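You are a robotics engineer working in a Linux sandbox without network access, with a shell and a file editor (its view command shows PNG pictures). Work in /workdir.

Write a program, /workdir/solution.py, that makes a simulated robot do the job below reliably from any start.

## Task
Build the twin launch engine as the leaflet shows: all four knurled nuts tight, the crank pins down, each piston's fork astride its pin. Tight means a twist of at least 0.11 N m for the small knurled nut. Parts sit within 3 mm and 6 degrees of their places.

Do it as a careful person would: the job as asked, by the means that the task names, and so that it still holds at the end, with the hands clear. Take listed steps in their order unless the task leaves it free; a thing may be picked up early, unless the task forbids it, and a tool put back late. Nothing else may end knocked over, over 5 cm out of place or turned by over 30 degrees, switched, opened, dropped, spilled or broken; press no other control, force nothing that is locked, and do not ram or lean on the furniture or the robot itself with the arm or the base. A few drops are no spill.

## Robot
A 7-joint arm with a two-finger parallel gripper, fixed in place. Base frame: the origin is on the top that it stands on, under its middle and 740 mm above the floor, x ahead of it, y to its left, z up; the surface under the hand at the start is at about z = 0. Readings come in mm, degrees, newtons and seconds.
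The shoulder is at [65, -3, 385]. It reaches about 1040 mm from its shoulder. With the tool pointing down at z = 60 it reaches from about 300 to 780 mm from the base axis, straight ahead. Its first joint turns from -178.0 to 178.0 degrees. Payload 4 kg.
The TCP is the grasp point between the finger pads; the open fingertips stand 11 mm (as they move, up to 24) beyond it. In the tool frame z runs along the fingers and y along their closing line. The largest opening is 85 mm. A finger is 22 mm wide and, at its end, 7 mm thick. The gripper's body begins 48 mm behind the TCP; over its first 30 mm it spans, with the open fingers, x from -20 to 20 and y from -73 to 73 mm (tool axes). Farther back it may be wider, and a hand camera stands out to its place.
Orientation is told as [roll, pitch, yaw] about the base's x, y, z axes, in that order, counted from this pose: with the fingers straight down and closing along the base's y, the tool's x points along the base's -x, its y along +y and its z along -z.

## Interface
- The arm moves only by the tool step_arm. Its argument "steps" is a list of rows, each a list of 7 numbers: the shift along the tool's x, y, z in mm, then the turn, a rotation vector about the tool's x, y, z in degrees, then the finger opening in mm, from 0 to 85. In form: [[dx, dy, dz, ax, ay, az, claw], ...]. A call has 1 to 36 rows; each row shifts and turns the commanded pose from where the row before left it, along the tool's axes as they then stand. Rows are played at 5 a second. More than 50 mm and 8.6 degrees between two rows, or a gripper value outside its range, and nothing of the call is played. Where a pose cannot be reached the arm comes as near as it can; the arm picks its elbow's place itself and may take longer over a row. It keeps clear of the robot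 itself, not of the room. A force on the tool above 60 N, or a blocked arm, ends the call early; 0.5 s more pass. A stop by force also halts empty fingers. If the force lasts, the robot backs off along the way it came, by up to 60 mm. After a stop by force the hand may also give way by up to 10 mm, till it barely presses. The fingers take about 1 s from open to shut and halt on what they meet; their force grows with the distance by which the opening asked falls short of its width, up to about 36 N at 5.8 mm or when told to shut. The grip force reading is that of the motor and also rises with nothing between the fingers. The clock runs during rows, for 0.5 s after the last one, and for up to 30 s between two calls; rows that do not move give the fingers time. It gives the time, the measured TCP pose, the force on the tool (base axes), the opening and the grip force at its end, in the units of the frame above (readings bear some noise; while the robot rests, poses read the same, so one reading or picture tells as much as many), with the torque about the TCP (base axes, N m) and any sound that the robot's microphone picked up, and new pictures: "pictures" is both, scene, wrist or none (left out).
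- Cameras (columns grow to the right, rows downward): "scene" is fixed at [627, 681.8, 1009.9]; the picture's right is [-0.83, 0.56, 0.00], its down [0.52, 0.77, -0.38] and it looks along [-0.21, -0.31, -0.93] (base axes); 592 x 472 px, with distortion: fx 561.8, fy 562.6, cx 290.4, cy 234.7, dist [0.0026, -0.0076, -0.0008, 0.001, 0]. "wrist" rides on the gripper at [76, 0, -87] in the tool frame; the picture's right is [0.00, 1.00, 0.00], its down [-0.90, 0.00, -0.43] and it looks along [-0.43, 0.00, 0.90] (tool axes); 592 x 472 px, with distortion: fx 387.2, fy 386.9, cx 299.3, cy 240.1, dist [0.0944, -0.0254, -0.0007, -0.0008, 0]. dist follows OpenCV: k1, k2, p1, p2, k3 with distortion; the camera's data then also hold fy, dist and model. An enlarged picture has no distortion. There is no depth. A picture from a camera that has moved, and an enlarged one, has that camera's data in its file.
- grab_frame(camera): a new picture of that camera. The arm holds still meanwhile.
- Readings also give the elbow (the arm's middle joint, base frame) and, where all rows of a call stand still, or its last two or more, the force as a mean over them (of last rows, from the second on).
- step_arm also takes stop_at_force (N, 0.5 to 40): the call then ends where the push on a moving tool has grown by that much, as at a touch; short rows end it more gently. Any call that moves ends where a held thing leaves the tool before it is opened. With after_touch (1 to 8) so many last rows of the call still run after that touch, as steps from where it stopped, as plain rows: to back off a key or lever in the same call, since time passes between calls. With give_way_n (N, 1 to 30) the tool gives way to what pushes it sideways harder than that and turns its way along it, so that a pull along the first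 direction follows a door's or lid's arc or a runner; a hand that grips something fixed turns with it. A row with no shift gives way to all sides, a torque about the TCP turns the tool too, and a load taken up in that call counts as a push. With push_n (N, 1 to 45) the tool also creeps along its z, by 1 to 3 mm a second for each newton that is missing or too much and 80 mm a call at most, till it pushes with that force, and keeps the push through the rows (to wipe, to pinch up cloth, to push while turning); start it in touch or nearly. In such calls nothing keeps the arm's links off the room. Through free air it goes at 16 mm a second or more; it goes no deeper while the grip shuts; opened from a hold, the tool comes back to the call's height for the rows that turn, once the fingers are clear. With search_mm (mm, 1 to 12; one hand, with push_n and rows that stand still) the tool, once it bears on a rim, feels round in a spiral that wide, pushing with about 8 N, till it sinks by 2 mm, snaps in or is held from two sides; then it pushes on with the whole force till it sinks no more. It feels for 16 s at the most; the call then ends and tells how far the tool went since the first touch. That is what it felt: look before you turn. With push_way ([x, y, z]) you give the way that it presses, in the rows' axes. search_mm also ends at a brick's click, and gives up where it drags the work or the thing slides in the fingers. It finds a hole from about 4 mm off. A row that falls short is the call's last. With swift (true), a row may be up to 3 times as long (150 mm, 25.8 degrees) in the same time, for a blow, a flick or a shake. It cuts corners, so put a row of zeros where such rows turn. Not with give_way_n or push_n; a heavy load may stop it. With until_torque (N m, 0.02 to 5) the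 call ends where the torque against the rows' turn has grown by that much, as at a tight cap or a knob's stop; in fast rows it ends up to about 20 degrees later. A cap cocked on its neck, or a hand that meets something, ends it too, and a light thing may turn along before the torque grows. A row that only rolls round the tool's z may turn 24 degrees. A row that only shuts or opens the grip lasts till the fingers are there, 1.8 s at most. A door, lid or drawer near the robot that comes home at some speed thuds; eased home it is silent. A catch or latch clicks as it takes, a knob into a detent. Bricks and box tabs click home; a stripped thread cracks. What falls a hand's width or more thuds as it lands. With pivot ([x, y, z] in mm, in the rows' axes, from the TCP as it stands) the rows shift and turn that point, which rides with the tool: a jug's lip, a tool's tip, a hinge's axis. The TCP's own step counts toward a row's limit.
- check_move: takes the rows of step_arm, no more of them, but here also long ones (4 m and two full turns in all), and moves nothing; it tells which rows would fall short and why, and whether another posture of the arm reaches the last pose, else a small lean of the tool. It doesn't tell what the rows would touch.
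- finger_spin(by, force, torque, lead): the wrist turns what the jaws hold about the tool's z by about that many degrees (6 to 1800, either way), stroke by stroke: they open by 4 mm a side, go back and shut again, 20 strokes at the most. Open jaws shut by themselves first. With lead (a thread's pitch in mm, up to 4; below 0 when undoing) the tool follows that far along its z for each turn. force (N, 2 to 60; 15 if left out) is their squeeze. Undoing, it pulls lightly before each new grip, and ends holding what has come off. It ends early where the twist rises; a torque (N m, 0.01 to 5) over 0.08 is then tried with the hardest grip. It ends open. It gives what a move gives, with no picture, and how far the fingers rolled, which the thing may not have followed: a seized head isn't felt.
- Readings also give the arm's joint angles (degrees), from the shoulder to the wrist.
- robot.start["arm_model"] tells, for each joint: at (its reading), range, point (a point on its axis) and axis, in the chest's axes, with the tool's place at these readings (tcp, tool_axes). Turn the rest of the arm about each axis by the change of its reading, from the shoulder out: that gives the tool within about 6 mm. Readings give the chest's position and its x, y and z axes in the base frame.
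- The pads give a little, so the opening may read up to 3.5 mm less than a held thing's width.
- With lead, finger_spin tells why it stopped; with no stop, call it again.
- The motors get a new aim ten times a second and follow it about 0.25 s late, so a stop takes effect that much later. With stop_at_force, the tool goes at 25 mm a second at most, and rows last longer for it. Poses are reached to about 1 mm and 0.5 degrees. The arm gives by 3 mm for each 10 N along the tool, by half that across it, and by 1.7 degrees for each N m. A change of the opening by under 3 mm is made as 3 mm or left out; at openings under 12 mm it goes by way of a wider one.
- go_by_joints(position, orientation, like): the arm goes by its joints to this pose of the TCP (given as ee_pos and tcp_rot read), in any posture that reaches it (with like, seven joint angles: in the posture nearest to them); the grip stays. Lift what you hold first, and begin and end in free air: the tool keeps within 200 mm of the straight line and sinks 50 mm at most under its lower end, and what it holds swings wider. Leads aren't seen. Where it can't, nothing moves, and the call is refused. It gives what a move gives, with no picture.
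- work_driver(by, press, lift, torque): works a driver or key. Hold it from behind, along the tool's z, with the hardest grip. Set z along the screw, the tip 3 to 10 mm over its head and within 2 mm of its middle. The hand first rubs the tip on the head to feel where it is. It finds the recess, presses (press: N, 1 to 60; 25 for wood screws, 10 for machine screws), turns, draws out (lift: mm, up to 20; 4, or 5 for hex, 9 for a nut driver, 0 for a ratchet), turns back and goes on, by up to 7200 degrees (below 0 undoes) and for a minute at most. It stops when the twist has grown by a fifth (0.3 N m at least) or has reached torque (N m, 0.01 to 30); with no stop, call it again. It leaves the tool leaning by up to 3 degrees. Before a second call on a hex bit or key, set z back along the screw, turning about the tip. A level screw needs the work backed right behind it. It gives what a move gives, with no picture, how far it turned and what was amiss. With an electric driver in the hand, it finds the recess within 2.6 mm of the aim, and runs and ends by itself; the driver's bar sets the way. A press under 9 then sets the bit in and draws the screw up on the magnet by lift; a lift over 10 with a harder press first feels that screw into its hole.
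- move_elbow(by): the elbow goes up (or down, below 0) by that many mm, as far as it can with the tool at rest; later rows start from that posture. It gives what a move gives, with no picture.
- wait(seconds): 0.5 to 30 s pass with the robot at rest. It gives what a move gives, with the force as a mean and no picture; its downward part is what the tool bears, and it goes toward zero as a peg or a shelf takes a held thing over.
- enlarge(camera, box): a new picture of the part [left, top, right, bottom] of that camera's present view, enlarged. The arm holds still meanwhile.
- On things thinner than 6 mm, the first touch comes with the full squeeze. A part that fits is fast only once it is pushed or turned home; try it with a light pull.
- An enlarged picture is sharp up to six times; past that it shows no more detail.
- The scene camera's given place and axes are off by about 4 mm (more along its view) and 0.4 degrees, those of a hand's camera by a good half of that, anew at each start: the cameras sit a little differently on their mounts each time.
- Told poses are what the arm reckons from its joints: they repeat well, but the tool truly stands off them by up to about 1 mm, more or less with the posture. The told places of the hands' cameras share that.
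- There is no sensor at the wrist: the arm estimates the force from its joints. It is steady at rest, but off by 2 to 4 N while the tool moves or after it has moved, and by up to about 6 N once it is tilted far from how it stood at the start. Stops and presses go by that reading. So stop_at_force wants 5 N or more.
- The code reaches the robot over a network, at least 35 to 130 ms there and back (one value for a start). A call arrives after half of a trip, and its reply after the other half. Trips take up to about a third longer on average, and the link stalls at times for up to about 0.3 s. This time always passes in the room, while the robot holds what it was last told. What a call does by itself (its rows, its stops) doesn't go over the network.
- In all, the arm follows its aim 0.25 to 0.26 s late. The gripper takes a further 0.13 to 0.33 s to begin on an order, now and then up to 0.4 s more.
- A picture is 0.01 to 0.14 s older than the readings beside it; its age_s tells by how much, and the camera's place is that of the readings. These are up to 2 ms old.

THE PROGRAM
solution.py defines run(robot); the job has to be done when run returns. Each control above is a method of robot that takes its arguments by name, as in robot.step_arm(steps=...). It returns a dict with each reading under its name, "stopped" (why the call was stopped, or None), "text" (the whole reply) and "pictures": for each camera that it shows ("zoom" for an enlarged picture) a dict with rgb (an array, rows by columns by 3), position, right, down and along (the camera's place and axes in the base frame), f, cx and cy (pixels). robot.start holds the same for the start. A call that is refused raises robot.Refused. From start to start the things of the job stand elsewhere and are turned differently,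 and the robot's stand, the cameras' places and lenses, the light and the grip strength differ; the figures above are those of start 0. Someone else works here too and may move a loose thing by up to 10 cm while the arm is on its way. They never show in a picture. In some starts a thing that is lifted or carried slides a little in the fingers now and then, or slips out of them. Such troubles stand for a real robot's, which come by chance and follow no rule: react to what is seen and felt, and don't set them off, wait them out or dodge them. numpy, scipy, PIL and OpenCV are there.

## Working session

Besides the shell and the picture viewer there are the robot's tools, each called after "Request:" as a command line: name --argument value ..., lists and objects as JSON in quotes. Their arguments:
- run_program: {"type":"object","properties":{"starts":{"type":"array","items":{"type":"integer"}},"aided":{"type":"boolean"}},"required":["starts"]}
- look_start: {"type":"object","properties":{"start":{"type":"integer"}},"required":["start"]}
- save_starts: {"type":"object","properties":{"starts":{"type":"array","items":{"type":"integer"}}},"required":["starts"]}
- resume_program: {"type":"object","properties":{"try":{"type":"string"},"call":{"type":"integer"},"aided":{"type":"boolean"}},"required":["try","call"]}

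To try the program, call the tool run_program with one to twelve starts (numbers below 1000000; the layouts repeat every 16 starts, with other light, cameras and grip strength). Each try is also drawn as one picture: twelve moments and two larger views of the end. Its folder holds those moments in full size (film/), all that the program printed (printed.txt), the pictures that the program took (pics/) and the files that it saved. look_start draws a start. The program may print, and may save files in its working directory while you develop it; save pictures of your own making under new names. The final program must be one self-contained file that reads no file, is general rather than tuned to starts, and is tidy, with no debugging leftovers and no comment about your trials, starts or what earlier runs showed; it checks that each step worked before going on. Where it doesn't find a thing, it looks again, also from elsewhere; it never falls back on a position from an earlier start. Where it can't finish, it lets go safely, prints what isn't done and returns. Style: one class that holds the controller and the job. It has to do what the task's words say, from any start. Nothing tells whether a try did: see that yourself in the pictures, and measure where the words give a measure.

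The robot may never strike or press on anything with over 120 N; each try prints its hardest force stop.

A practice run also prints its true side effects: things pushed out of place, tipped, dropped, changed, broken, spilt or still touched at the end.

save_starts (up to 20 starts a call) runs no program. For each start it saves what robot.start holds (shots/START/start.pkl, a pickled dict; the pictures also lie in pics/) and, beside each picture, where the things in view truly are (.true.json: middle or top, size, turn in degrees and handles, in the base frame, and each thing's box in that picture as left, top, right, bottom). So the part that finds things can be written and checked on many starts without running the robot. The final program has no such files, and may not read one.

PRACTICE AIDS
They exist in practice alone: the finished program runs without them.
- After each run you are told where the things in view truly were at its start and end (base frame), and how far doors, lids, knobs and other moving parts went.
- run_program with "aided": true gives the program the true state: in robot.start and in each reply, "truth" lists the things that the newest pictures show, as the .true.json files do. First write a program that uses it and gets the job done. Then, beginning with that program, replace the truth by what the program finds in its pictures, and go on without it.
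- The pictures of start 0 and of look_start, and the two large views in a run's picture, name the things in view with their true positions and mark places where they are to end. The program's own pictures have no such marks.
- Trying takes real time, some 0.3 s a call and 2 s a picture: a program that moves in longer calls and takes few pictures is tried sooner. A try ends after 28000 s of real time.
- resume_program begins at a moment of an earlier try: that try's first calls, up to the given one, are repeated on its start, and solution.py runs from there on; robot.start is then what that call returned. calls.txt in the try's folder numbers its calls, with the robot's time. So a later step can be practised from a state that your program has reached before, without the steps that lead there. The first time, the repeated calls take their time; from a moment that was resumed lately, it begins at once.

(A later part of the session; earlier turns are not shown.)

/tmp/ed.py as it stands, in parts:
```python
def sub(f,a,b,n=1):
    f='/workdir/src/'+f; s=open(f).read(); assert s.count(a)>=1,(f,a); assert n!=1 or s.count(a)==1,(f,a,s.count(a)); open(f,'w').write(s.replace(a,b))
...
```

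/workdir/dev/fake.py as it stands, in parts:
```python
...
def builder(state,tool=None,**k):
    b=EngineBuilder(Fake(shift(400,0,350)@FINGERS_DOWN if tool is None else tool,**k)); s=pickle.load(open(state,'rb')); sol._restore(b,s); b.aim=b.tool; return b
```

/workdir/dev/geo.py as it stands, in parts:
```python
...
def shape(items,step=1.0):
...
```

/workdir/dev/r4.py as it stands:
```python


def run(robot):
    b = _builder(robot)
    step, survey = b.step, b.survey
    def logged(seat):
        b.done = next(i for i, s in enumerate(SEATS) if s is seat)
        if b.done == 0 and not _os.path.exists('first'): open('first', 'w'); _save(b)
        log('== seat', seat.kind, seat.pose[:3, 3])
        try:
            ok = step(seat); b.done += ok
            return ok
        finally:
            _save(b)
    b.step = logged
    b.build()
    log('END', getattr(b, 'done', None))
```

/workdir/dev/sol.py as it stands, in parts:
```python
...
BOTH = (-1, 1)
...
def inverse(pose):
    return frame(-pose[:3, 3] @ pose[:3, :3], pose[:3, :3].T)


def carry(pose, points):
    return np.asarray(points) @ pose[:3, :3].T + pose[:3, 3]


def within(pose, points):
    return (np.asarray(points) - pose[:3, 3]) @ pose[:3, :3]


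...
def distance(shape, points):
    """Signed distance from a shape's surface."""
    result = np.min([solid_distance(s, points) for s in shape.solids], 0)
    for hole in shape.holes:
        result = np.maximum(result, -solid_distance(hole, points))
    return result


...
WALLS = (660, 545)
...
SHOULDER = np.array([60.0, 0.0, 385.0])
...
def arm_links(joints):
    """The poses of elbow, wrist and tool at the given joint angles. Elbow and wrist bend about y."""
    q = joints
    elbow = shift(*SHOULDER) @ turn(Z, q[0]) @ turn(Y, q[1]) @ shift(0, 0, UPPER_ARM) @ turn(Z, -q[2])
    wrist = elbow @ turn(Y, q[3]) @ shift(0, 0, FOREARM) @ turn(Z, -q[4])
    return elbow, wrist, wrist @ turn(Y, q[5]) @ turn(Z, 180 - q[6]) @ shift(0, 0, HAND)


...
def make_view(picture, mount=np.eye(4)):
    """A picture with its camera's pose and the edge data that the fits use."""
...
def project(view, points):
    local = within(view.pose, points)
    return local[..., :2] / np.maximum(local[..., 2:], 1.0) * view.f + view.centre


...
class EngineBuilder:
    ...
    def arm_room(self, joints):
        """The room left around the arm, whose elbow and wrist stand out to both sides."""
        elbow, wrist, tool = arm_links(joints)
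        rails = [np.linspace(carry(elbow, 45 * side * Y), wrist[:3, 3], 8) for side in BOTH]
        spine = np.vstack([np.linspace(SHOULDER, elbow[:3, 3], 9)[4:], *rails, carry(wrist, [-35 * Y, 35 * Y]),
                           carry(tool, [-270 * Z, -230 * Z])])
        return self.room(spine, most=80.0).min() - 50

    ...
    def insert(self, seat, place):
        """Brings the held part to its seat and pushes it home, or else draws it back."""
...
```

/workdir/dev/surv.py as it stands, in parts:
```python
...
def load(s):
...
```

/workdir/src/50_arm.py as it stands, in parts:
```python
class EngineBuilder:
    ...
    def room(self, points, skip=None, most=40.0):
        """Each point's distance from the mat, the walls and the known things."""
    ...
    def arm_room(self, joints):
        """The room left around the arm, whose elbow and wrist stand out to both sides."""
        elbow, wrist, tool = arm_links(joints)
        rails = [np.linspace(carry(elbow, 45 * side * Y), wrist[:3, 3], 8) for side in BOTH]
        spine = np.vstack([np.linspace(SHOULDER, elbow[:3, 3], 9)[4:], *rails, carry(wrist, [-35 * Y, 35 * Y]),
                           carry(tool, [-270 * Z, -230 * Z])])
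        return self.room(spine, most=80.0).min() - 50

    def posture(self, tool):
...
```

```bash
cd /workdir; sed -n '876,884p' runs/056_start97/calls.txt | cut -c1-330; grep -n "leant" -B3 -A1 runs/056_start97/log.txt | cut -c1-200; ls runs/056_start97/*.pkl; cat dev/fake.py; cat dev/devtools.py
```

```text
876 1952.6 s step_arm
877 1954.2 s step_arm
878 1956.2 s step_arm
879 1957.6 s step_arm
880 1958.7 s wait
881 1958.7 s enlarge
882 1958.8 s enlarge
883 1961.2 s step_arm
884 1962.8 s step_arm
164-876|1139    ! step_arm stopped in row 5: the force on the tool changed by as much as was asked; the commanded pose now lies on the row's line, as far along as the tool got
165-876|1139   stop [1.18 -0.57 -0.23] (0.20 -1.10 -1.50)
166-877|1141   home pillar 1.23 [1.22 -0.27 -0.37] (-0.30 -0.40 6.40)
167:880|1143    ! wait the forearm leant on something, up to 5 N
168-882|1144   guide 0.51 436.36 [0.76 0.96 0.00]
169-882|1144   sits 0.61 0.60 [0.13 -0.19 0.16] 0.29 0.23 0.61 0.61 161.26
170-882|1144 == seat pillar [43.0 21.0 84.8]
171:883|1144    ! step_arm the forearm leant on something, up to 5 N
172-893|1152   measure (0.48)
runs/056_start97/state_0444.pkl
runs/056_start97/state_0482.pkl
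runs/056_start97/state_0555.pkl
runs/056_start97/state_0597.pkl
runs/056_start97/state_0615.pkl
runs/056_start97/state_0668.pkl
runs/056_start97/state_0709.pkl
runs/056_start97/state_0728.pkl
runs/056_start97/state_0753.pkl
runs/056_start97/state_0807.pkl
runs/056_start97/state_0827.pkl
runs/056_start97/state_0882.pkl
runs/056_start97/state_0893.pkl
runs/056_start97/state_0900.pkl
runs/056_start97/state_0924.pkl
runs/056_start97/state_0933.pkl
runs/056_start97/state_0942.pkl
runs/056_start97/state_0966.pkl
runs/056_start97/state_0973.pkl
runs/056_start97/state_0980.pkl
runs/056_start97/state_1006.pkl
runs/056_start97/state_1030.pkl
runs/056_start97/state_1040.pkl
runs/056_start97/state_1049.pkl
from ov import *
import sol
sol.log=lambda *a: print(*map(sol._fmt,a))
class Fake:
    class Refused(Exception): pass
    def __init__(self, tool, joints=None, opening=85):
        self.tool=tool; self.q=postures(tool)[0][1] if joints is None else np.array(joints); self.o=opening; self.start=self.reply(); self.trace=[]
    def reply(self):
        return {'ee_pos':self.tool[:3,3].tolist(),'tcp_rot':Rotation.from_matrix((self.tool@FINGERS_DOWN)[:3,:3]).as_euler('xyz',degrees=True).tolist(),'joint angles':list(self.q),'opening':self.o,'stopped':None,'text':'','finger_force':0}
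    def step_arm(self,steps,**k):
        for r in steps: self.tool=self.tool@shift(*r[:3])@turn(np.array(r[3:6]),1)
        p=postures(self.tool)
        if p: self.q=min((q for _,q in p),key=lambda q:length(q-self.q))
        self.trace.append(('step',self.tool[:3,3].round())); return self.reply()
    def go_by_joints(self,position,orientation,like):
        self.tool=frame(position,Rotation.from_euler('xyz',orientation,degrees=True).as_matrix())@FINGERS_DOWN; self.q=np.array(like); self.trace.append(('swing',self.tool[:3,3].round(),self.q.round())); return self.reply()
    def wait(self,seconds): return self.reply()
def builder(state,tool=None,**k):
    b=EngineBuilder(Fake(shift(400,0,350)@FINGERS_DOWN if tool is None else tool,**k)); s=pickle.load(open(state,'rb')); sol._restore(b,s); b.aim=b.tool; return b


import pickle as _pickle, time as _time, os as _os, base64 as _b64
_T0 = _time.time(); _CALLS = [0]; _B = [None]
def _fmt(x):
    if isinstance(x, (float, np.floating)): return '%.2f' % x
    if isinstance(x, np.ndarray): return '[' + ' '.join('%.1f' % v if abs(v) > 20 else '%.2f' % v for v in x.ravel()) + ']'
    if isinstance(x, (tuple, list)): return '(' + ' '.join(map(_fmt, x)) + ')'
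    return str(x)
_LOG = [None]
def log(*a):
    if _LOG[0] is None: _LOG[0] = open('log.txt', 'w')
    print('%d|%.0f' % (_CALLS[0], _time.time() - _T0), *map(_fmt, a), file=_LOG[0], flush=True)
_USUAL = ('time', 'ee_pos', 'tcp_rot', 'ft_', 'opening', 'finger_force', 'joint', 'elbow', 'chest', 'mean force')
class _Counted:
    def __init__(self, robot):
        self._r = robot; self.start = dict(robot.start); self.Refused = robot.Refused
        if _STATE:
            self.start = dict(robot.wait(seconds=0.5)); _CALLS[0] += 1
            self.start['pictures'] = {c: robot.grab_frame(camera=c)['pictures'][c] for c in ('wrist', 'scene')}; _CALLS[0] += 2
    def __getattr__(self, name):
        f = getattr(self._r, name)
        def g(**k):
            try: r = f(**k)
            except self.Refused as e:
                log('   ! refused', name, str(e)[:300]); raise
            _CALLS[0] += 1
            extra = [l for l in r.get('text', '').split('\n') if l and not l.startswith(_USUAL)]
            if extra and name not in ('enlarge', 'grab_frame'): log('   !', name, ' | '.join(extra))
            if name == 'step_arm' and _B[0] is not None and _B[0].kit is not None:
                room = _B[0].arm_room(np.array(r['joint angles']))
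                if room < 3: log('   ARMROOM', room, np.array(r['joint angles']).round())
            return r
        return g
def _state(b):
    return dict(joints=b.joints, opening=b.opening, done=getattr(b, 'done', None), former=[(t.kind, t.pose) for t in b.former], last_seen=b.last_seen, kit=b.kit, mount=b.mount, wood=b.wood, aim=b.aim, claw=b.claw, grasp=b.grasp, width=getattr(b, 'width', None), calls=_CALLS[0],
        things=[dict(kind=t.kind, pose=t.pose, seat=next((i for i, s in enumerate(SEATS) if s is t.seat), None), failures=t.failures, held=t is b.held,
                     solids=[vars(s) for s in t.shape.solids] if t.kind == 'cloth' else None) for t in b.things])
def _save(b, tag=''):
    _pickle.dump(_state(b), open('state_%04d%s.pkl' % (_CALLS[0], tag), 'wb'))
def _restore(b, s):
    for k in ('kit', 'mount', 'wood', 'aim', 'claw', 'grasp', 'width'): setattr(b, k, s[k])
    b.things = []; _CALLS[0] += s['calls']
    for d in s['things']:
        t = b.new_thing(d['kind'], d['pose'], make_shape([Record(**x) for x in d['solids']], 8.0) if d['solids'] else None)
        t.seat = None if d['seat'] is None else SEATS[d['seat']]; t.failures = d['failures']; b.things.append(t)
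        if d['held']: b.held = t
    if not any(t.kind == 'sill' for t in b.things): b.things.append(b.new_thing('sill', b.kit))
    b.bed = b.things[1]; b.last_seen = s.get('last_seen'); b.former = [b.new_thing(*f) for f in s.get('former', [])]; b.done = s.get('done')
def _builder(robot):
    b = EngineBuilder(_Counted(robot))
    if _STATE: _restore(b, _pickle.loads(_b64.b64decode(_STATE)))
    _B[0] = b
    return b
```

```bash
cd /workdir; cat src/20_models.py | sed -n 1,164p
```

```text
# ---------------------------------------------------------------- the kit
# Kit frame: on the mat under the engine's middle, x towards the FLY WHEEL label, z up.

BOARD_TOP, SHAFT_HEIGHT, SOCKET_TOP = 12.0, 66.0, 45.3
STUDS = [(62 * a, 21 * b) for a in BOTH for b in BOTH]
SOCKETS = [(43 * a, 21 * b) for a in BOTH for b in BOTH]
PILLAR_STANDS = [(x, y) for x in (-203, -156) for y in (-43, -93)]
PISTON_HOLDERS = [(195, 50), (285, 50)]
CRANK_REST, PLATFORM_REST, WHEEL_REST = (-12, -140), (-262, 57), (170, -140)
STOWED = ([("pillar", (*at, 60.5)) for at in PILLAR_STANDS] + [("piston", (*at, 12.5)) for at in PISTON_HOLDERS]
          + [("platform", (*PLATFORM_REST, 24))])
LEAFLET_SLOPE = turn(X, 57)
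WALLS = (660, 545)

SHAPES = {
    "bed": make_shape(
        [box("grey", 114.8, 59.8, (12, 26)), box("red", 77, 35.7, (26, 36)),
         box("label", (82.3, 108), (-51, -27), (25.9, 26.05))]
        + [box("red", (54.1 * a, 69.9 * a), 29.9, (36, SHAFT_HEIGHT)) for a in BOTH]
        + [rod("hole", 5.2, 54 * a, 70 * a, (0, SHAFT_HEIGHT), axis=0) for a in BOTH]
        + [rod("steel", 2.5, SHAFT_HEIGHT, 88.7, at, bevel=1.2) for at in STUDS]
        + [rod("red", 7.87, 36, SOCKET_TOP, at) for at in SOCKETS]
        + [rod("hole", 3.7, 36, SOCKET_TOP, at, bevel=-1.15) for at in SOCKETS]
        + [rod("steel", 2.3, 36, 39, (22 * a, 30 * b)) for a in BOTH for b in BOTH], 1.5),
    "board": make_shape([box("wood", 370, (-190, 120), (0, BOARD_TOP))], 2.0),
    "rests": make_shape(
        [rod("block", 11.7, 12, 21.3, at) for at in PILLAR_STANDS]
        + [rod("hole", 3.8, 12, 21.3, at) for at in PILLAR_STANDS]
        + [box("block", 12.7, 17.3, (12, 32.2), shift(*at, 0)) for at in PISTON_HOLDERS]
        + [box("hole", 3.8, 9.4, (12, 32.2), shift(*at, 0)) for at in PISTON_HOLDERS]
        + [box("block", (56 * a, 68 * a), 14, (12, 34), shift(*CRANK_REST, 0)) for a in BOTH]
        + [rod("hole", 5.2, 56 * a + CRANK_REST[0], 68 * a + CRANK_REST[0], (CRANK_REST[1], 34), axis=0)
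           for a in BOTH]
        + [box("block", (46.3 * a, 53.5 * a), 34, (12, 19), shift(*PLATFORM_REST, 0)) for a in BOTH]
        + [box("block", 13.2, (22.5 * a, 30.2 * a), (12, 18), shift(*WHEEL_REST, 0)) for a in BOTH]
        + [box("block", (11.7 * a, 15.7 * a), 14, (12, 23), shift(*WHEEL_REST, 0)) for a in BOTH], 2.0),
    "leaflet": make_shape([box("paper", 213, (0, 300), (-5, 0), LEAFLET_SLOPE)], 6.0),
    "sill": make_shape([box("paper", (615, WALLS[0]), (-800, 90), (405, 455))], 20.0),
    "stand": make_shape([box("dark", (-90, 122), (-130, 215), (65, 102)), rod("grey", 110, 0, 65),
                         rod("dark", 33, 100, 1000, (-45, 165)), rod("paper", 55, 100, 440, (60, 0))], 20.0),
    "crank": make_shape(
        [rod("brass", 9.9, -8, 8, axis=0), rod("steel", 5, -14, 14, axis=0),
         rod("steel", 5, -80.3, -34, axis=0, bevel=1), rod("steel", 5, 34, 105.5, axis=0, bevel=1),
         rod("steel", 8, 72.2, 79.8, axis=0)]
        + [rod("steel", 8, 47 * a, 51.5 * a, axis=0) for a in BOTH]
        + [rod("steel", 4, 18 * a, 30 * a, (0, -9), axis=0) for a in BOTH]
        + [rod("steel", radius, low * a, (low + 5.8) * a, (0, drop), axis=0) for a in BOTH
           for low in (13.1, 29.1) for radius, drop in ((9.8, 0), (8, -9))]),
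    "keep": make_shape(
        [box("brass", 7.85, (12 * a, 28.85 * a), 5.85) for a in BOTH]
        + [box("brass", 7.85, 12, 5.85), box("hole", 7.85, 5.35, (-5.85, -0.7)), rod("brass", 2.9, 5.85, 9)]
        + [rod("hole", 2.95, -5.85, 5.85, (0, 21 * a)) for a in BOTH]),
    "nut": make_shape([rod("brass", 8.43, -4, 6), rod("brass", 5.8, -6, -3), rod("hole", 2.82, -6, 6)], 0.7),
    "wheel": make_shape(
        [rod("steel", 35.9, -8.1, 8.1, bevel=0.8), rod("red", 26.9, -8.15, 8.15), rod("steel", 11, -11, 11),
         rod("hole", 5.2, -11, 11, bevel=-1.1)], 1.3),
    "pillar": make_shape([rod("steel", 6, -39.5, 39.5), rod("steel", 3.55, -47.5, 47.5, bevel=1.15)]),
    "platform": make_shape(
        [box("red", 54, 28, 5)] + [rod("hole", 12.2, -5, 5, (24 * a, 0)) for a in BOTH]
        + [rod("hole", 3.85, -5, 5, at) for at in SOCKETS], 1.3),
    "cylinder": make_shape(
        [rod("brass", 12, 0, 10, bevel=1.5), rod("stave", 18, 11, 47), rod("hole", 10.2, 0, 51, bevel=-1.5)]
        + [rod("brass", 18.8, low, low + 4) for low in (7, 47)]
        + [rod("brass", 18.25, low, low + 2.5) for low in (17, 38.5)], 1.3),
    "piston": make_shape(
        [box("brass", 3.25, 8.6, (0, 19)), box("hole", 3.25, 4.3, (0, 13)), rod("steel", 3.5, 19, 88),
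         rod("steel", 9.95, 88, 103.5, bevel=0.6), rod("steel", 4, 100, 149, bevel=1.1)]
        + [rod("dark", 10, low, low + 1.2) for low in (93.5, 98.5)]),
    "head": make_shape(
        [rod("brass", 10, 0, 8, bevel=1.2), rod("brass", 19, 6, 11, bevel=0.6),
         rod("brass", 9, 9, 21, bevel=0.6), rod("hole", 4.5, 0, 21)]),
}


# ---------------------------------------------------------------- the robot

SHOULDER = np.array([60.0, 0.0, 385.0])
UPPER_ARM, FOREARM, HAND = 421.0, 314.5, 309.5
FINGERS_DOWN = turn(Y, 180)
CAMERA = frame([75.7, 0, -87], turn(Y, -25.45)[:3, :3] @ turn(Z, 90)[:3, :3])
FULL_OPENING = 85.0


def fingertip(opening):
    """How far the fingertips stand beyond the TCP; the linkage pushes them out as it shuts."""
    return np.sqrt(57.5 ** 2 - (opening / 2 - 5.7) ** 2) - 33.0


def link(half_width, half_thickness, start, end):
    """A bar of the finger linkage between two (y, z) pivots."""
    way = np.subtract(end, start)
    pose = shift(0, *start) @ turn(X, np.degrees(np.arctan2(way[1], way[0])))
    return box("dark", half_width, (-half_thickness, length(way) + half_thickness), half_thickness, pose)


@lru_cache(None)
def hand_shape(opening):
    """The gripper at an opening. Its probes are points with the room that each one needs."""
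    half, tip = opening / 2, fingertip(opening)
    swing = np.radians(-6.7 + 46 * (1 - opening / FULL_OPENING))
    knuckle = np.array([30.6 + 31.7 * np.cos(swing), -83.5 + 31.7 * np.sin(swing)])
    pads, links = [], []
    for side in BOTH:
        mirror = np.array([side, 1])
        heel, toe = mirror * (half + 25.5, tip - 51), mirror * (half + 7.5, tip - 44.5)
        pads += [box("dark", 11, (side * half, side * (half + 7.5)), (tip - 37.5, tip)),
                 box("dark", 8, (side * (half + 7.5), side * (half + 13)), (tip - 40, tip - 9))]
        links += [link(13.5, 6, toe, heel), link(19.5, 6, mirror * (13.2, -77.5), toe),
                  link(13.5, 6, mirror * knuckle, heel)]
    body = [box("dark", 19, 42, (-80, -64)), box("dark", 30, 42, (-100, -80)), rod("dark", 46, -250, -100),
            box("dark", (62, 100), 16, (-122, -84)), box("dark", (-68, -30), 20, (-128, -80)),
            box("paper", (40, 85), 46, (-170, -138))]
    shape = make_shape(pads + links, 2.0)
    groups = [(make_shape(solids, step).points, room)
              for solids, step, room in ((pads, 1.6, 0.0), (links, 3.5, 2.5), (body, 5.0, 5.0))]
    shape.probes = np.vstack([points for points, _ in groups])
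    shape.room = np.concatenate([np.full(len(points), room) for points, room in groups])
    return shape


def arm_links(joints):
    """The poses of elbow, wrist and tool at the given joint angles. Elbow and wrist bend about y."""
    q = joints
    elbow = shift(*SHOULDER) @ turn(Z, q[0]) @ turn(Y, q[1]) @ shift(0, 0, UPPER_ARM) @ turn(Z, -q[2])
    wrist = elbow @ turn(Y, q[3]) @ shift(0, 0, FOREARM) @ turn(Z, -q[4])
    return elbow, wrist, wrist @ turn(Y, q[5]) @ turn(Z, 180 - q[6]) @ shift(0, 0, HAND)


def reach_left(tools):
    """How much farther the arm could stretch at tool poses."""
    return UPPER_ARM + FOREARM - 4 - length(tools[..., :3, 3] - HAND * tools[..., :3, 2] - SHOULDER)


def postures(tool):
    """Joint angles that reach a tool pose, each with how awkward it is: best with the elbow high and off the mast."""
    reach = carry(tool, -HAND * Z) - SHOULDER
    span = length(reach)
    if span < 268 or reach_left(tool) < 0:
        return []
    bend = 180 - np.degrees(np.arccos((UPPER_ARM ** 2 + FOREARM ** 2 - span ** 2) / (2 * UPPER_ARM * FOREARM)))
    lift = np.degrees(np.arccos((UPPER_ARM ** 2 + span ** 2 - FOREARM ** 2) / (2 * UPPER_ARM * span)))
    highest = carry(turn(unit(np.cross(reach, Z)), lift), reach / span)
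    found = []
    for swivel in (0, -20, 20, -40, 40):
        upper = carry(turn(reach / span, swivel), highest)
        q = [np.degrees(np.arctan2(upper[1], upper[0])), angle_between(upper, Z)]
        if upper[:2] @ reach[:2] < 0:
            q = [np.degrees(np.arctan2(-upper[1], -upper[0])), -q[1]]
        axes = turn(Z, q[0]) @ turn(Y, q[1])
        fore = within(axes, reach - UPPER_ARM * upper)
        q += [-np.degrees(np.arctan2(fore[1], fore[0])), bend]
        rest = (axes @ turn(Z, -q[2]) @ turn(Y, bend)).T @ tool
        for side in BOTH:
            wrist = np.degrees([-np.arctan2(side * rest[1, 2], side * rest[0, 2]),
                                side * np.arccos(np.clip(rest[2, 2], -1, 1)),
                                np.arctan2(side * rest[2, 1], side * rest[2, 0])])
            if (np.abs([q[0], q[2], *wrist]) < (165, 120, 160, 112, 160)).all():
                awkward = (abs(swivel) / 40 + (wrist[0] / 110) ** 2 + max(0, 30 - abs(wrist[1])) / 12
                           + max(0, 35 - bend) / 20 + max(0, bend - 118) / 14
                           + max(0, abs(wrist[2]) - 120) / 60 + max(0, q[0] - 76) / 8)
                found.append((awkward, np.array([*q, *wrist])))
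    return sorted(found, key=lambda entry: entry[0])
```

```bash
cd /workdir/dev; export OMP_NUM_THREADS=1 OPENBLAS_NUM_THREADS=1; cat > t_lean2.py <<'E'
from fake import *
import sys
s=pickle.load(open('../runs/056_start97/state_0882.pkl','rb'))
b=builder('../runs/056_start97/state_0882.pkl')
q=s['joints']; print(q, b.arm_room(q))
e,w,t=arm_links(q)
print('elbow',within(b.kit,e[:3,3]),'wrist',within(b.kit,w[:3,3]),'tool',within(b.kit,t[:3,3]), within(b.kit,s['aim'][:3,3]))
print('base', e[:3,3], w[:3,3], t[:3,3])
rails = [np.linspace(carry(e, 45 * side * Y), w[:3, 3], 8) for side in BOTH]
spine = np.vstack([np.linspace(SHOULDER, e[:3, 3], 9)[4:], *rails, carry(w, [-35 * Y, 35 * Y]), carry(t, [-270 * Z, -230 * Z])])
for th in b.things:
    d=distance(th.shape,within(th.pose,spine))
    if d.min()<130: print(th.kind, d.min(), d.argmin(), within(th.pose,spine[d.argmin()]))
print('walls',(WALLS - within(b.kit, spine)[:, :2]).min(0), 'z', spine[:,2].min())
lf=[t for t in b.things if t.kind=='leaflet'][0]; print(inverse(b.kit)@lf.pose)
E
python t_lean2.py; ls ../runs/056_start97/film ../runs/056_start97/pics | head -30
```

```text
[ 79.5  58.7   0.  118.5 -81.5 -58.8   3.9] 10.179490363833047
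elbow [ 29.59 294.33 603.77] wrist [ 44.8  291.54 289.65] tool [ 43.05  25.56 131.4 ] [ 43.6   25.83 130.92]
base [125.56 353.7  603.72] [128.35 368.81 289.59] [394.35 367.23 131.37]
stand 105.28634451569113 0 [ 92.78 176.85 494.36]
leaflet 60.17949036383305 21 [-76.93 115.42 287.94]
walls [580.26 206.43] z 248.950037204338
[[  1.    -0.05  -0.    92.  ]
 [  0.05   1.     0.   181.  ]
 [ -0.     0.     1.    -0.  ]
 [  0.     0.     0.     1.  ]]
../runs/056_start97/film:
00_0s.png
01_60s.png
02_135s.png
03_224s.png
04_346s.png
05_590s.png
06_852s.png
07_1071s.png
08_1331s.png
09_1644s.png
10_2033s.png
11_2434s.png

../runs/056_start97/pics:
1003_zoom.json
1003_zoom.png
1007_zoom.json
1007_zoom.png
1012_zoom.json
1012_zoom.png
1017_zoom.json
1017_zoom.png
1018_zoom.json
1018_zoom.png
1019_zoom.json
1019_zoom.png
1020_zoom.json
1020_zoom.png
1022_zoom.json
```

```bash
cd /workdir/dev; cat ov.py; sed -n 1,110p ../src/35_search.py; ls ../runs/055_start97/pics | head -20; ls ../shots/1 ../shots/1/pics
```

```text
import sys, json, glob, pickle; sys.path.insert(0,'/workdir/dev')
from mont import mont
from sol import *
np.set_printoptions(precision=2, suppress=True, linewidth=200)
def thing(kind,pose): return Record(kind=kind,shape=SHAPES[kind],pose=pose)
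def draw(v, things, up=1, blockers=(), col=(255,0,255)):
    im=cv2.resize(v.rgb,None,fx=up,fy=up,interpolation=cv2.INTER_CUBIC)
    for t in things:
        p,w,s=outline(t.shape,within(t.pose,v.pose[:3,3])); p=carry(t.pose,p[0][s[0]])
        p=p[within(v.pose,p)[:,2]>5]
        if len(blockers): p=p[~blocked(v,p,[b for b in blockers if b is not t])]
        q=project(v,p); q=q[inside(v,q,0)]
        q=np.round((q+.5)*up-.5).astype(int); im[q[:,1],q[:,0]]=col
    return im
def crop(v,im,point,half,up=1):
    c=(project(v,np.asarray(point,float))+.5)*up; return cv2.getRectSubPix(im,(2*half,2*half),tuple(map(float,c)))
def loadpic(run,n):
    f=glob.glob(f'{run}/pics/{n:03d}_zoom.png')[0]; d=json.load(open(f[:-4]+'.json')); d['rgb']=cv2.imread(f)[...,::-1].copy(); return d
def views_of(run,calls,b,opening=85):
    import re
    P=sorted(int(re.search(r'(\d+)_zoom',f).group(1)) for f in glob.glob(run+'/pics/*_zoom.png'))
    E=[int(l.split()[0]) for l in open(run+'/calls.txt') if 'enlarge' in l]; E=E[len(E)-len(P):]; out=[]
    for c in calls:
        if c in E:
            v=make_view(loadpic(run,P[E.index(c)]),b.mount); v.tool=v.told@inverse(CAMERA); v.blockers=[Record(kind='hand',shape=hand_shape(round(opening)),pose=v.tool)]; out.append(v)
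    return out


# ---------------------------------------------------------------- searching

CELL = 2.0
AREA = np.arange(-600, 601, CELL), np.arange(-222, 351, CELL)
GROUND, ENGINE_LEVELS = (18,), (36, 52, 68, 84, 140, 184)


def colours_at(view, points):
    """The picture's colours at points in space, and which of the points are in it."""
    pixels = project(view, points)
    at = np.clip(np.round(pixels), 0, view.size - 1).astype(int)
    return view.rgb[at[..., 1], at[..., 0]].astype(np.float32) + 4, inside(view, pixels)


def find_leaflet(views, kit):
    """The leaflet's pose: the one with paper just inside its border and the green mat outside."""
    borders = [carry(LEAFLET_SLOPE, np.vstack([grid(spread(200, 25), [-gap], [0]),
                                               grid([-213 - gap, 213 + gap], np.arange(10, 200, 20), [0])]))
               for gap in (8, -8)]
    best = np.array([0, 220, 0])
    for reach, step in (((180, 90, 36), (9, 6, 2)), ((10, 8, 3), (2, 2, 0.5))):
        trials = best + grid(*[np.arange(-r, r + 0.1, s) for r, s in zip(reach, step)])
        axes = Rotation.from_euler("z", trials[:, 2:], degrees=True).as_matrix().transpose(0, 2, 1)
        outer, inner = (carry(kit, border @ axes + trials[:, None] * (1, 1, 0)) for border in borders)
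        score = 0
        for view in views:
            (outside, shown), (paper, also) = colours_at(view, outer), colours_at(view, inner)
            contrast = np.log(paper / outside)
            greener = np.minimum(contrast[..., 0] - contrast[..., 1], contrast[..., 0] / 2)
            score += (np.clip(greener / 0.1, -1, 1) * (shown & also)).sum(1)
        best = trials[score >= score.max() - 1].mean(0)
    return kit @ shift(*best[:2], 0) @ turn(Z, best[2])


def wood_colour(views, kit):
    points = carry(kit, grid(np.arange(-350, 351, 10), np.arange(-180, -60, 10), [BOARD_TOP]))
    return np.median(np.vstack([colours[shown] for colours, shown in (colours_at(v, points) for v in views)]), 0)


def tints(colours, wood):
    """How much yellower and how much redder than the board's wood the colours are."""
    red, green, blue = np.moveaxis(np.log(colours / wood), -1, 0)
    return green - blue, red - green


def colour_match(views, shape, pose, blockers, wood):
    """How well the pictures bear out the colours of a shape at a pose, from 0 to 1."""
    looks = {"brass": lambda yellow, red: np.minimum(yellow / 0.25, 3 - red / 0.2),
             "red": lambda yellow, red: red / 0.4,
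             "stave": lambda yellow, red: red / 0.2,
             "steel": lambda yellow, red: np.minimum(2 - yellow / 0.2, 3 - np.abs(red) / 0.15)}
    agreed = {colour: [] for colour in looks}
    for view in views:
        points, eye = carry(pose, shape.skin), within(pose, view.pose[:3, 3])
        colours, shown = colours_at(view, points)
        shown &= (shape.normals @ unit(eye) > 0.25) & (colours[:, 1] < 255)
        shown &= ~hidden(shape, shape.skin, eye) & ~blocked(view, points, blockers)
        for colour, look in looks.items():
            agreed[colour] += list(np.clip(look(*tints(colours[shown & (shape.colours == colour)], wood)), 0, 1))
    return min([np.mean(values) for values in agreed.values() if len(values) > 12], default=0.5)


def loose_edges(view, things):
    """The picture's strong edges that belong to none of the known things, and where these hide it."""
    edges = np.uint8(length(view.tensor) > max(0.5, 5 * view.noise) ** 2)
    cover = np.zeros_like(edges)
    for thing in [*things, *view.blockers]:
        scale = min(pixels_per_mm(view, carry(thing.pose, thing.shape.middle)), view.f / view.pose[2, 3] * 1.3)
        solids = thing.shape.solids
        if thing.kind in ("board", "bed"):
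            solids = [solid for solid in solids if solid.colour == "label"]
            for pixel in project(view, seen_edges(view, thing.shape, thing.pose, ())[0]).astype(int):
                cv2.circle(edges, pixel, int(2.5 * scale + 1), 0, -1)
        for solid in solids:
            points = carry(thing.pose, solid_edges(solid, solid.half[:2].max() / 3)[0])
            points = points[within(view.pose, points)[:, 2] > 10]
            if len(points):
                hull = cv2.convexHull(np.clip(project(view, points), -9000, 9000).astype(np.int32))
                margin = 8 if thing.kind in ("hand", "leaflet", "stand") else 2.2
                cv2.polylines(cover, [hull], True, 1, int(2 * margin * scale) + 1)
                cv2.fillConvexPoly(cover, hull, 1)
    return edges * (1 - cover), cover


def chart(views, things, kit, wood, levels):
    """Maps of the work area at some heights: unexplained edges that all views show, and what none shows.

    The lowest one also shows the cloth.
    """
    cells = carry(kit, grid(levels, *AREA)[:, [1, 2, 0]])
    least, total, yellow, seen = np.ones(len(cells)), *np.zeros((3, len(cells)))
    for view in views:
        pixels = project(view, cells)
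        shown = np.flatnonzero(inside(view, pixels))
        if len(shown):
            edges, cover = loose_edges(view, things)
            column, row = pixels[shown].astype(int).T
            blur = 3.5 * pixels_per_mm(view, cells[shown].mean(0))
            density, covered = (cv2.GaussianBlur(np.float32(layer), (0, 0), blur)[row, column]
                                for layer in (edges, cover))
            shown, density = shown[covered < 0.4], density[covered < 0.4] * blur / 8
            least[shown] = np.minimum(least[shown], density)
            total[shown] += density
            yellow[shown] += tints(colours_at(view, cells[shown] - 12 * Z)[0], wood)[0]
            seen[shown] += 1
    least, total, yellow, seen = (layer.reshape(len(levels), len(AREA[0]), -1) for layer in (least, total, yellow, seen))
    busy = np.sqrt(least * total / np.maximum(seen, 1))
    labels, _ = ndimage.label(ndimage.binary_opening(yellow[0] > 0.3 * seen[0], np.ones((7, 7))))
000_scene.json
000_scene.png
000_wrist.json
000_wrist.png
002_zoom.json
002_zoom.png
006_zoom.json
006_zoom.png
010_zoom.json
010_zoom.png
014_zoom.json
014_zoom.png
018_zoom.json
018_zoom.png
022_zoom.json
022_zoom.png
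025_zoom.json
025_zoom.png
026_zoom.json
026_zoom.png
../shots/1:
pics
start.pkl

../shots/1/pics:
000_scene.json
000_scene.png
000_scene.true.json
000_wrist.json
000_wrist.png
000_wrist.true.json
```

```bash
cd /workdir/dev; export OMP_NUM_THREADS=1 OPENBLAS_NUM_THREADS=1; cat > t_lf.py <<'E'
from fake import *
import sys
ims=[]
for run in ('055_start97','055_start96','055_start95','055_start93'):
    st=sorted(glob.glob(f'../runs/{run}/state_*.pkl'))[0]
    b=builder(st); lf=[t for t in b.things if t.kind=='leaflet'][0]
    d=json.load(open(f'../runs/{run}/pics/002_zoom.json')) ; d['rgb']=cv2.imread(f'../runs/{run}/pics/002_zoom.png')[...,::-1].copy()
    print(d['position'])
    v=make_view(d); im=cv2.resize(v.rgb,None,fx=2,fy=2,interpolation=cv2.INTER_CUBIC)
    for p in project(v,carry(lf.pose,lf.shape.edges)): cv2.circle(im,tuple((p*2).astype(int)),1,(255,0,255),-1)
    ims.append(im[:480,100:900])
cv2.imwrite('/tmp/lf.png',np.vstack([np.hstack(ims[:2]),np.hstack(ims[2:])])[...,::-1])
E
python t_lf.py
```

```text
[839.7, 185.2, 1014.0]
[571.5, 659.2, 1358.1]
[689.7, 294.6, 1033.2]
[108.5, 782.7, 1354.2]
```

View /tmp/lf.png

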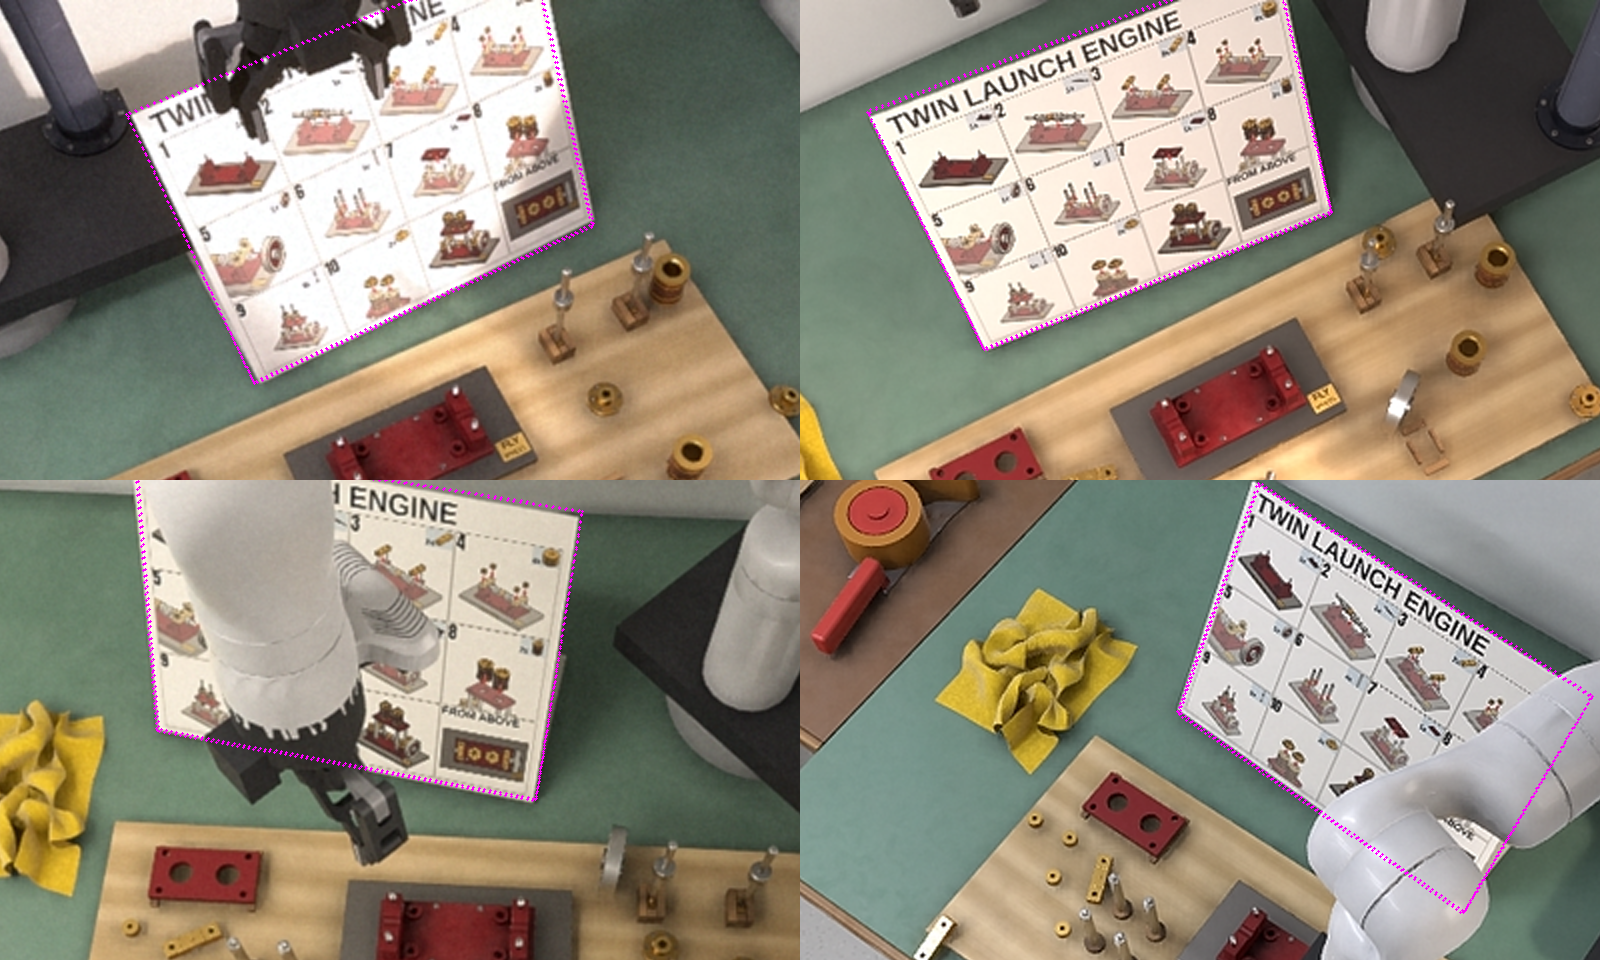

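```bash
cd /workdir; python - <<'E'
import sys; sys.path.insert(0,'/workdir/dev')
from ed import *
sub('src/50_arm.py','''        spine = np.vstack([np.linspace(SHOULDER, elbow[:3, 3], 9)[4:], *rails, carry(wrist, [-35 * Y, 35 * Y]),
                           carry(tool, [-270 * Z, -230 * Z])])
        return self.room(spine, most=80.0).min() - 50
''','''        rooms = self.room(np.vstack([carry(wrist, [-25 * Y, 25 * Y]), np.linspace(SHOULDER, elbow[:3, 3], 9)[4:], *rails,
                                     carry(tool, [-270 * Z, -230 * Z])]), most=92.0)
        return min(rooms[:2].min() - 62, rooms.min() - 50)
''')
E
cat dev/ed.py; dev/build.sh dev/r4.py; cd dev; export OMP_NUM_THREADS=1 OPENBLAS_NUM_THREADS=1; python t_lean2.py | head -1; cat layouts.sh; cat t_np.py | head -40; cat t_drop.py | head -60
```

```text
def sub(f,a,b,n=1):
    f='/workdir/src/'+f; s=open(f).read(); assert s.count(a)>=1,(f,a); assert n!=1 or s.count(a)==1,(f,a,s.count(a)); open(f,'w').write(s.replace(a,b))
def between(f,a,b,new):
    f='/workdir/src/'+f; s=open(f).read(); assert s.count(a)==1,(a,s.count(a)); i=s.index(a); j=s.index(b,i+1); open(f,'w').write(s[:i]+new+s[j:])
[ 79.5  58.7   0.  118.5 -81.5 -58.8   3.9] 10.179490363833047
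A="../runs/052_start80 ../runs/055_start97 ../runs/055_start82 ../runs/055_start83 ../runs/052_start84 ../runs/052_start85 ../runs/055_start86 ../runs/052_start87"
B="../runs/052_start88 ../runs/052_start89 ../runs/055_start90 ../runs/052_start91 ../runs/052_start92 ../runs/052_start77 ../runs/052_start78 ../runs/052_start79"
from t_drop import *
def states_of(run):
    states={}
    for f in sorted(glob.glob(run+'/state_*.pkl')):
        s=pickle.load(open(f,'rb')); states.setdefault(s['done'],f)
    return states
def dropped(run,i,seed):
    rng=np.random.default_rng([seed,i,int(run.split('start')[1])])
    b=builder(states_of(run)[i]); seat=SEATS[i]; kind=seat.kind
    t=min(b.loose(kind), key=lambda t:length(t.pose[:3, 3] - b.kit[:3, 3])); home=within(b.kit,t.pose[:3,3])[:2]
    rests=[n for n in STABLE[kind] if not (kind in ('pillar','piston') and abs(n[2])>.5 or kind=='crank' and abs(n[0])>.5 or kind=='platform' and n[2]<.5)]
    for _ in range(200):
        at=home*rng.uniform(0,1.1)+rng.normal(0,50,2); n=rests[rng.integers(len(rests))]
        p=rest(kind,n,(*at,12 if abs(at[0])<370 and -190<at[1]<120 else 0),rng.uniform(0,360),b)
        if at[1]>-210 and b.room(carry(p,t.shape.points)+2*Z,t).min()>1: t.pose=p; break
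    return b,t,seat,rng
def plot(b,t,half=130,S=2.2):
    im=np.full((int(2*half*S),int(2*half*S),3),255,np.uint8); c=within(b.kit,carry(t.pose,t.shape.middle))
    for o in b.things:
        p=within(b.kit,carry(o.pose,o.shape.points)); p=p[np.argsort(p[:,2])]
        if o.kind=='board': p=within(b.kit,carry(o.pose,o.shape.edges))
        for x,y,z in p:
            v=int(np.clip(220-z*1.6,0,255)); cv2.circle(im,(int((x-c[0]+half)*S),int((half-(y-c[1]))*S)),1,(255,0,0) if o is t else (v,v,v),-1)
    return im
if __name__=='__main__':
    ims=[]
    for a in sys.argv[1:]:
        run,i,seed=a.split(':'); b,t,seat,rng=dropped('../runs/'+run,int(i),int(seed)); ims.append(plot(b,t))
    cv2.imwrite('/tmp/a.png',np.hstack(ims)[...,::-1])
import sys,time,glob
from fake import *
import sol
from scipy.spatial import ConvexHull
sol.log=lambda *a:None
src=open('t_rest.py').read(); exec(src[src.index('def stable'):src.index("run='../runs")])
STABLE={k:stable(k) for k in PARTS}
def settle(b,t):
    kind=t.kind; dn=-t.pose[2,:3]; cands=[]
    for m in STABLE[kind]:
        if PARTS[kind].round:
            for s in ((1,-1) if PARTS[kind].ends_alike else (1,)): cands.append(np.r_[unit(dn[:2]+1e-9)*m[0],m[2]*s])
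        elif kind=='crank': cands.append(m)
        else: cands+=[m*(a,c,s) for a in BOTH for c in BOTH for s in ((1,-1) if kind=='platform' else (1,))]
    m=min(cands,key=lambda m:angle_between(m,dn)); mid=t.shape.middle
    t.pose=t.pose@shift(*mid)@turn(unit(np.cross(m,dn)),angle_between(m,dn))@shift(*-mid)
    t.pose[2,3]+=12-carry(t.pose,t.shape.edges)[:,2].min()
def chain(b,t,seat,rng):
    b.snap_thing=lambda thing,m=0: Record(pose=b.tool@CAMERA)
    b.grip_holds=lambda: True
    def claw(o): b.claw=b.robot.o=b.opening=float(min(o,85))
    b.set_claw=claw; trail=[]
    for attempt in range(6):
        try:
            if not b.held:
                claw(85)
                plan=b.plan(t,seat)
                if plan is None: trail.append('NOPLAN'); break
                claw(plan.opening); b.reach(plan.tool@shift(0,0,-b.standoff(t,plan.tool))); b.move(plan.tool)
                claw(plan.width); b.held,b.grasp,b.width=t,shift(*rng.normal(0,(.7,0,.7)))@inverse(plan.tool)@t.pose,plan.width
                b.move(shift(0,0,22)@b.aim); direct=plan.direct; trail.append('pick%.0f'%tilt_of(plan.tool))
            ch=direct and (b.fitting(t,seat,b.grasp,b.width) or b.fitting(t,seat,b.grasp,b.width,seat.drop))
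            if not ch:
                tool=b.parking(seat)
                if tool is None: trail.append('NOPARK'); break
                b.reach(shift(0,0,25)@tool); b.move(tool); b.let_go(); settle(b,t); trail.append('park' if not direct else 'PARK'); continue
            way=b.way_to(seat); b.reach(shift(*-way*(seat.entries[0]+12))@b.bed.pose@ch[1]@inverse(b.grasp)); trail.append('fit%.0f'%tilt_of(b.tool))
            return ' '.join(trail)
        except InterruptedError as e:
            trail.append('WAY-held' if b.held else 'WAY')
    return ' '.join(trail)+' FAILED'
if __name__=='__main__':
  seed=int(sys.argv[1]); seats=[int(x) for x in sys.argv[2].split(',')]
  for run in sys.argv[3:]:
    states={}
    for f in sorted(glob.glob(run+'/state_*.pkl')):
        s=pickle.load(open(f,'rb')); states.setdefault(s['done'],f)
    out=[]; t0=time.time()
    for i in seats:
        if i not in states: continue
        rng=np.random.default_rng([seed,i,int(run.split('start')[1])])
        b=builder(states[i]); seat=SEATS[i]; kind=seat.kind
        if not b.loose(kind): continue
        t=min(b.loose(kind), key=lambda t:length(t.pose[:3, 3] - b.kit[:3, 3])); home=within(b.kit,t.pose[:3,3])[:2]
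        rests=[n for n in STABLE[kind] if not (kind in ('pillar','piston') and abs(n[2])>.5 or kind=='crank' and abs(n[0])>.5 or kind=='platform' and n[2]<.5)]
        for _ in range(200):
            at=home*rng.uniform(0,1.1)+rng.normal(0,50,2); n=rests[rng.integers(len(rests))]
            p=rest(kind,n,(*at,12 if abs(at[0])<370 and -190<at[1]<120 else 0),rng.uniform(0,360),b)
            if at[1]>-210 and b.room(carry(p,t.shape.points)+2*Z,t).min()>1: t.pose=p; break
        t1=time.time(); out.append(f'{i}{kind[:3]}{at.round().astype(int).tolist()}l{lean_of(kind,t.pose):.0f}: '+chain(b,t,seat,rng)); out[-1]+=' %.0fs'%(time.time()-t1)Traceback (most recent call last):
  File "<stdin>", line 3, in <module>
  File "/workdir/dev/ed.py", line 2, in sub
    f='/workdir/src/'+f; s=open(f).read(); assert s.count(a)>=1,(f,a); assert n!=1 or s.count(a)==1,(f,a,s.count(a)); open(f,'w').write(s.replace(a,b))
                           ~~~~^^^
FileNotFoundError: [Errno 2] No such file or directory: '/workdir/src/src/50_arm.py'
```

```bash
cd /workdir; python - <<'E'
import sys; sys.path.insert(0,'/workdir/dev')
from ed import *
sub('50_arm.py','''        spine = np.vstack([np.linspace(SHOULDER, elbow[:3, 3], 9)[4:], *rails, carry(wrist, [-35 * Y, 35 * Y]),
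                           carry(tool, [-270 * Z, -230 * Z])])
        return self.room(spine, most=80.0).min() - 50
''','''        spine = np.vstack([carry(wrist, [-25 * Y, 25 * Y]), np.linspace(SHOULDER, elbow[:3, 3], 9)[4:], *rails,
                           carry(tool, [-270 * Z, -230 * Z])])
        rooms = self.room(spine, most=92.0)
        return min(rooms[:2].min() - 62, rooms.min() - 50)
''')
E
dev/build.sh dev/r4.py; cd dev; export OMP_NUM_THREADS=1 OPENBLAS_NUM_THREADS=1; python t_lean2.py | head -1; . ./layouts.sh; (timeout 540 python t_drop.py 11 8,9,11,15 $A > /tmp/a.txt 2>&1 &  timeout 540 python t_drop.py 11 8,9,11,15 $B > /tmp/b.txt 2>&1; wait); cat /tmp/a.txt /tmp/b.txt | cut -c1-330
```

```text
[ 79.5  58.7   0.  118.5 -81.5 -58.8   3.9] -0.8789918885424868
L0 93s 8pil[-282, -51]l90: pick15 fit75 6s | 9pil[-250, -161]l90: pick0 park pick30 fit60 40s | 11pil[-148, -136]l90: pick0 park pick30 fit60 38s | 15pis[177, -40]l89: pick1 park pick29 fit60 9s
L1 72s 8pil[-165, 3]l90: pick15 fit75 11s | 9pil[-95, -85]l90: pick30 fit60 11s | 11pil[-133, -39]l90: pick0 park pick30 fit60 40s | 15pis[203, 105]l89: pick1 park pick44 fit45 10s
L2 45s 8pil[-212, -25]l90: pick30 fit60 11s | 9pil[-9, -92]l90: pick15 fit75 12s | 11pil[-218, -106]l90: pick30 fit60 10s | 15pis[215, 68]l89: pick1 park pick44 fit45 11s
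L3 65s 8pil[-124, 75]l90: pick15 fit75 11s | 9pil[-126, -51]l90: pick15 fit75 10s | 11pil[-236, -134]l90: pick30 fit60 11s | 15pis[234, 73]l89: pick30 park pick2 park pick2 park pick2 park pick2 park pick2 park FAILED 34s
L4 78s 8pil[-147, -146]l90: pick30 fit60 11s | 9pil[-179, -41]l90: pick30 fit60 9s | 11pil[-269, -136]l90: pick15 park pick30 fit60 47s | 15pis[160, 44]l89: pick16 park pick29 fit60 10s
L5 75s 8pil[-130, -37]l90: pick15 park pick30 fit60 50s | 9pil[-16, -113]l90: pick15 fit75 11s | 11pil[-187, -159]l90: pick30 fit60 10s | 15pis[137, -50]l89: pick29 fit60 3s
L6 74s 8pil[-184, 19]l90: pick0 park pick30 fit60 51s | 9pil[15, 110]l90: pick15 fit75 11s | 11pil[-213, -114]l90: pick30 fit60 8s | 15pis[165, 67]l86: pick29 fit60 4s
L8 65s 8pil[-150, 20]l90: pick0 park pick30 fit60 42s | 9pil[-137, -171]l90: pick15 fit75 10s | 11pil[-213, -165]l90: pick30 fit60 9s | 15pis[157, -54]l86: pick56 fit30 4s
L9 31s 8pil[-53, -119]l90: pick15 fit75 10s | 9pil[-204, -154]l90: pick30 fit60 10s | 11pil[-208, -137]l90: pick30 fit60 9s | 15pis[272, 106]l86: pick26 fit60 2s
L10 41s 8pil[-133, -110]l90: pick15 fit75 10s | 9pil[-174, -104]l90: pick15 fit75 10s | 11pil[-218, -182]l90: pick15 fit75 9s | 15pis[207, 91]l90: pick1 park pick29 fit60 12s
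L11 64s 8pil[-74, -102]l90: pick0 park pick30 fit60 42s | 9pil[-138, -104]l90: pick15 fit75 9s | 11pil[-142, -134]l90: pick15 fit75 10s | 15pis[240, -21]l90: pick30 fit60 3s
L12 113s 8pil[-64, -96]l90: pick15 fit75 11s | 9pil[-226, -143]l90: pick30 fit60 11s | 11pil[-214, -135]l90: pick30 fit60 10s | 15pis[133, 94]l89: pick30 park pick15 park pick15 park pick15 park pick15 park pick15 park FAILED 81s
L13 115s 8pil[-177, 18]l90: pick15 fit75 12s | 9pil[31, -149]l90: pick15 fit75 10s | 11pil[-19, -133]l90: pick30 fit60 11s | 15pis[253, 118]l89: pick29 WAY-held WAY-held WAY-held WAY-held WAY-held WAY-held FAILED 82s
L14 68s 8pil[-170, 10]l90: pick15 fit75 11s | 9pil[-237, -155]l90: pick0 park pick30 fit60 36s | 11pil[-227, -31]l90: pick15 fit75 9s | 15pis[226, -10]l89: pick1 park pick29 fit60 12s
L15 32s 8pil[-105, -118]l90: pick15 fit75 10s | 9pil[-37, -130]l90: pick15 fit75 10s | 11pil[-168, -145]l90: pick15 fit75 9s | 15pis[148, -3]l86: pick41 fit45 3s
```

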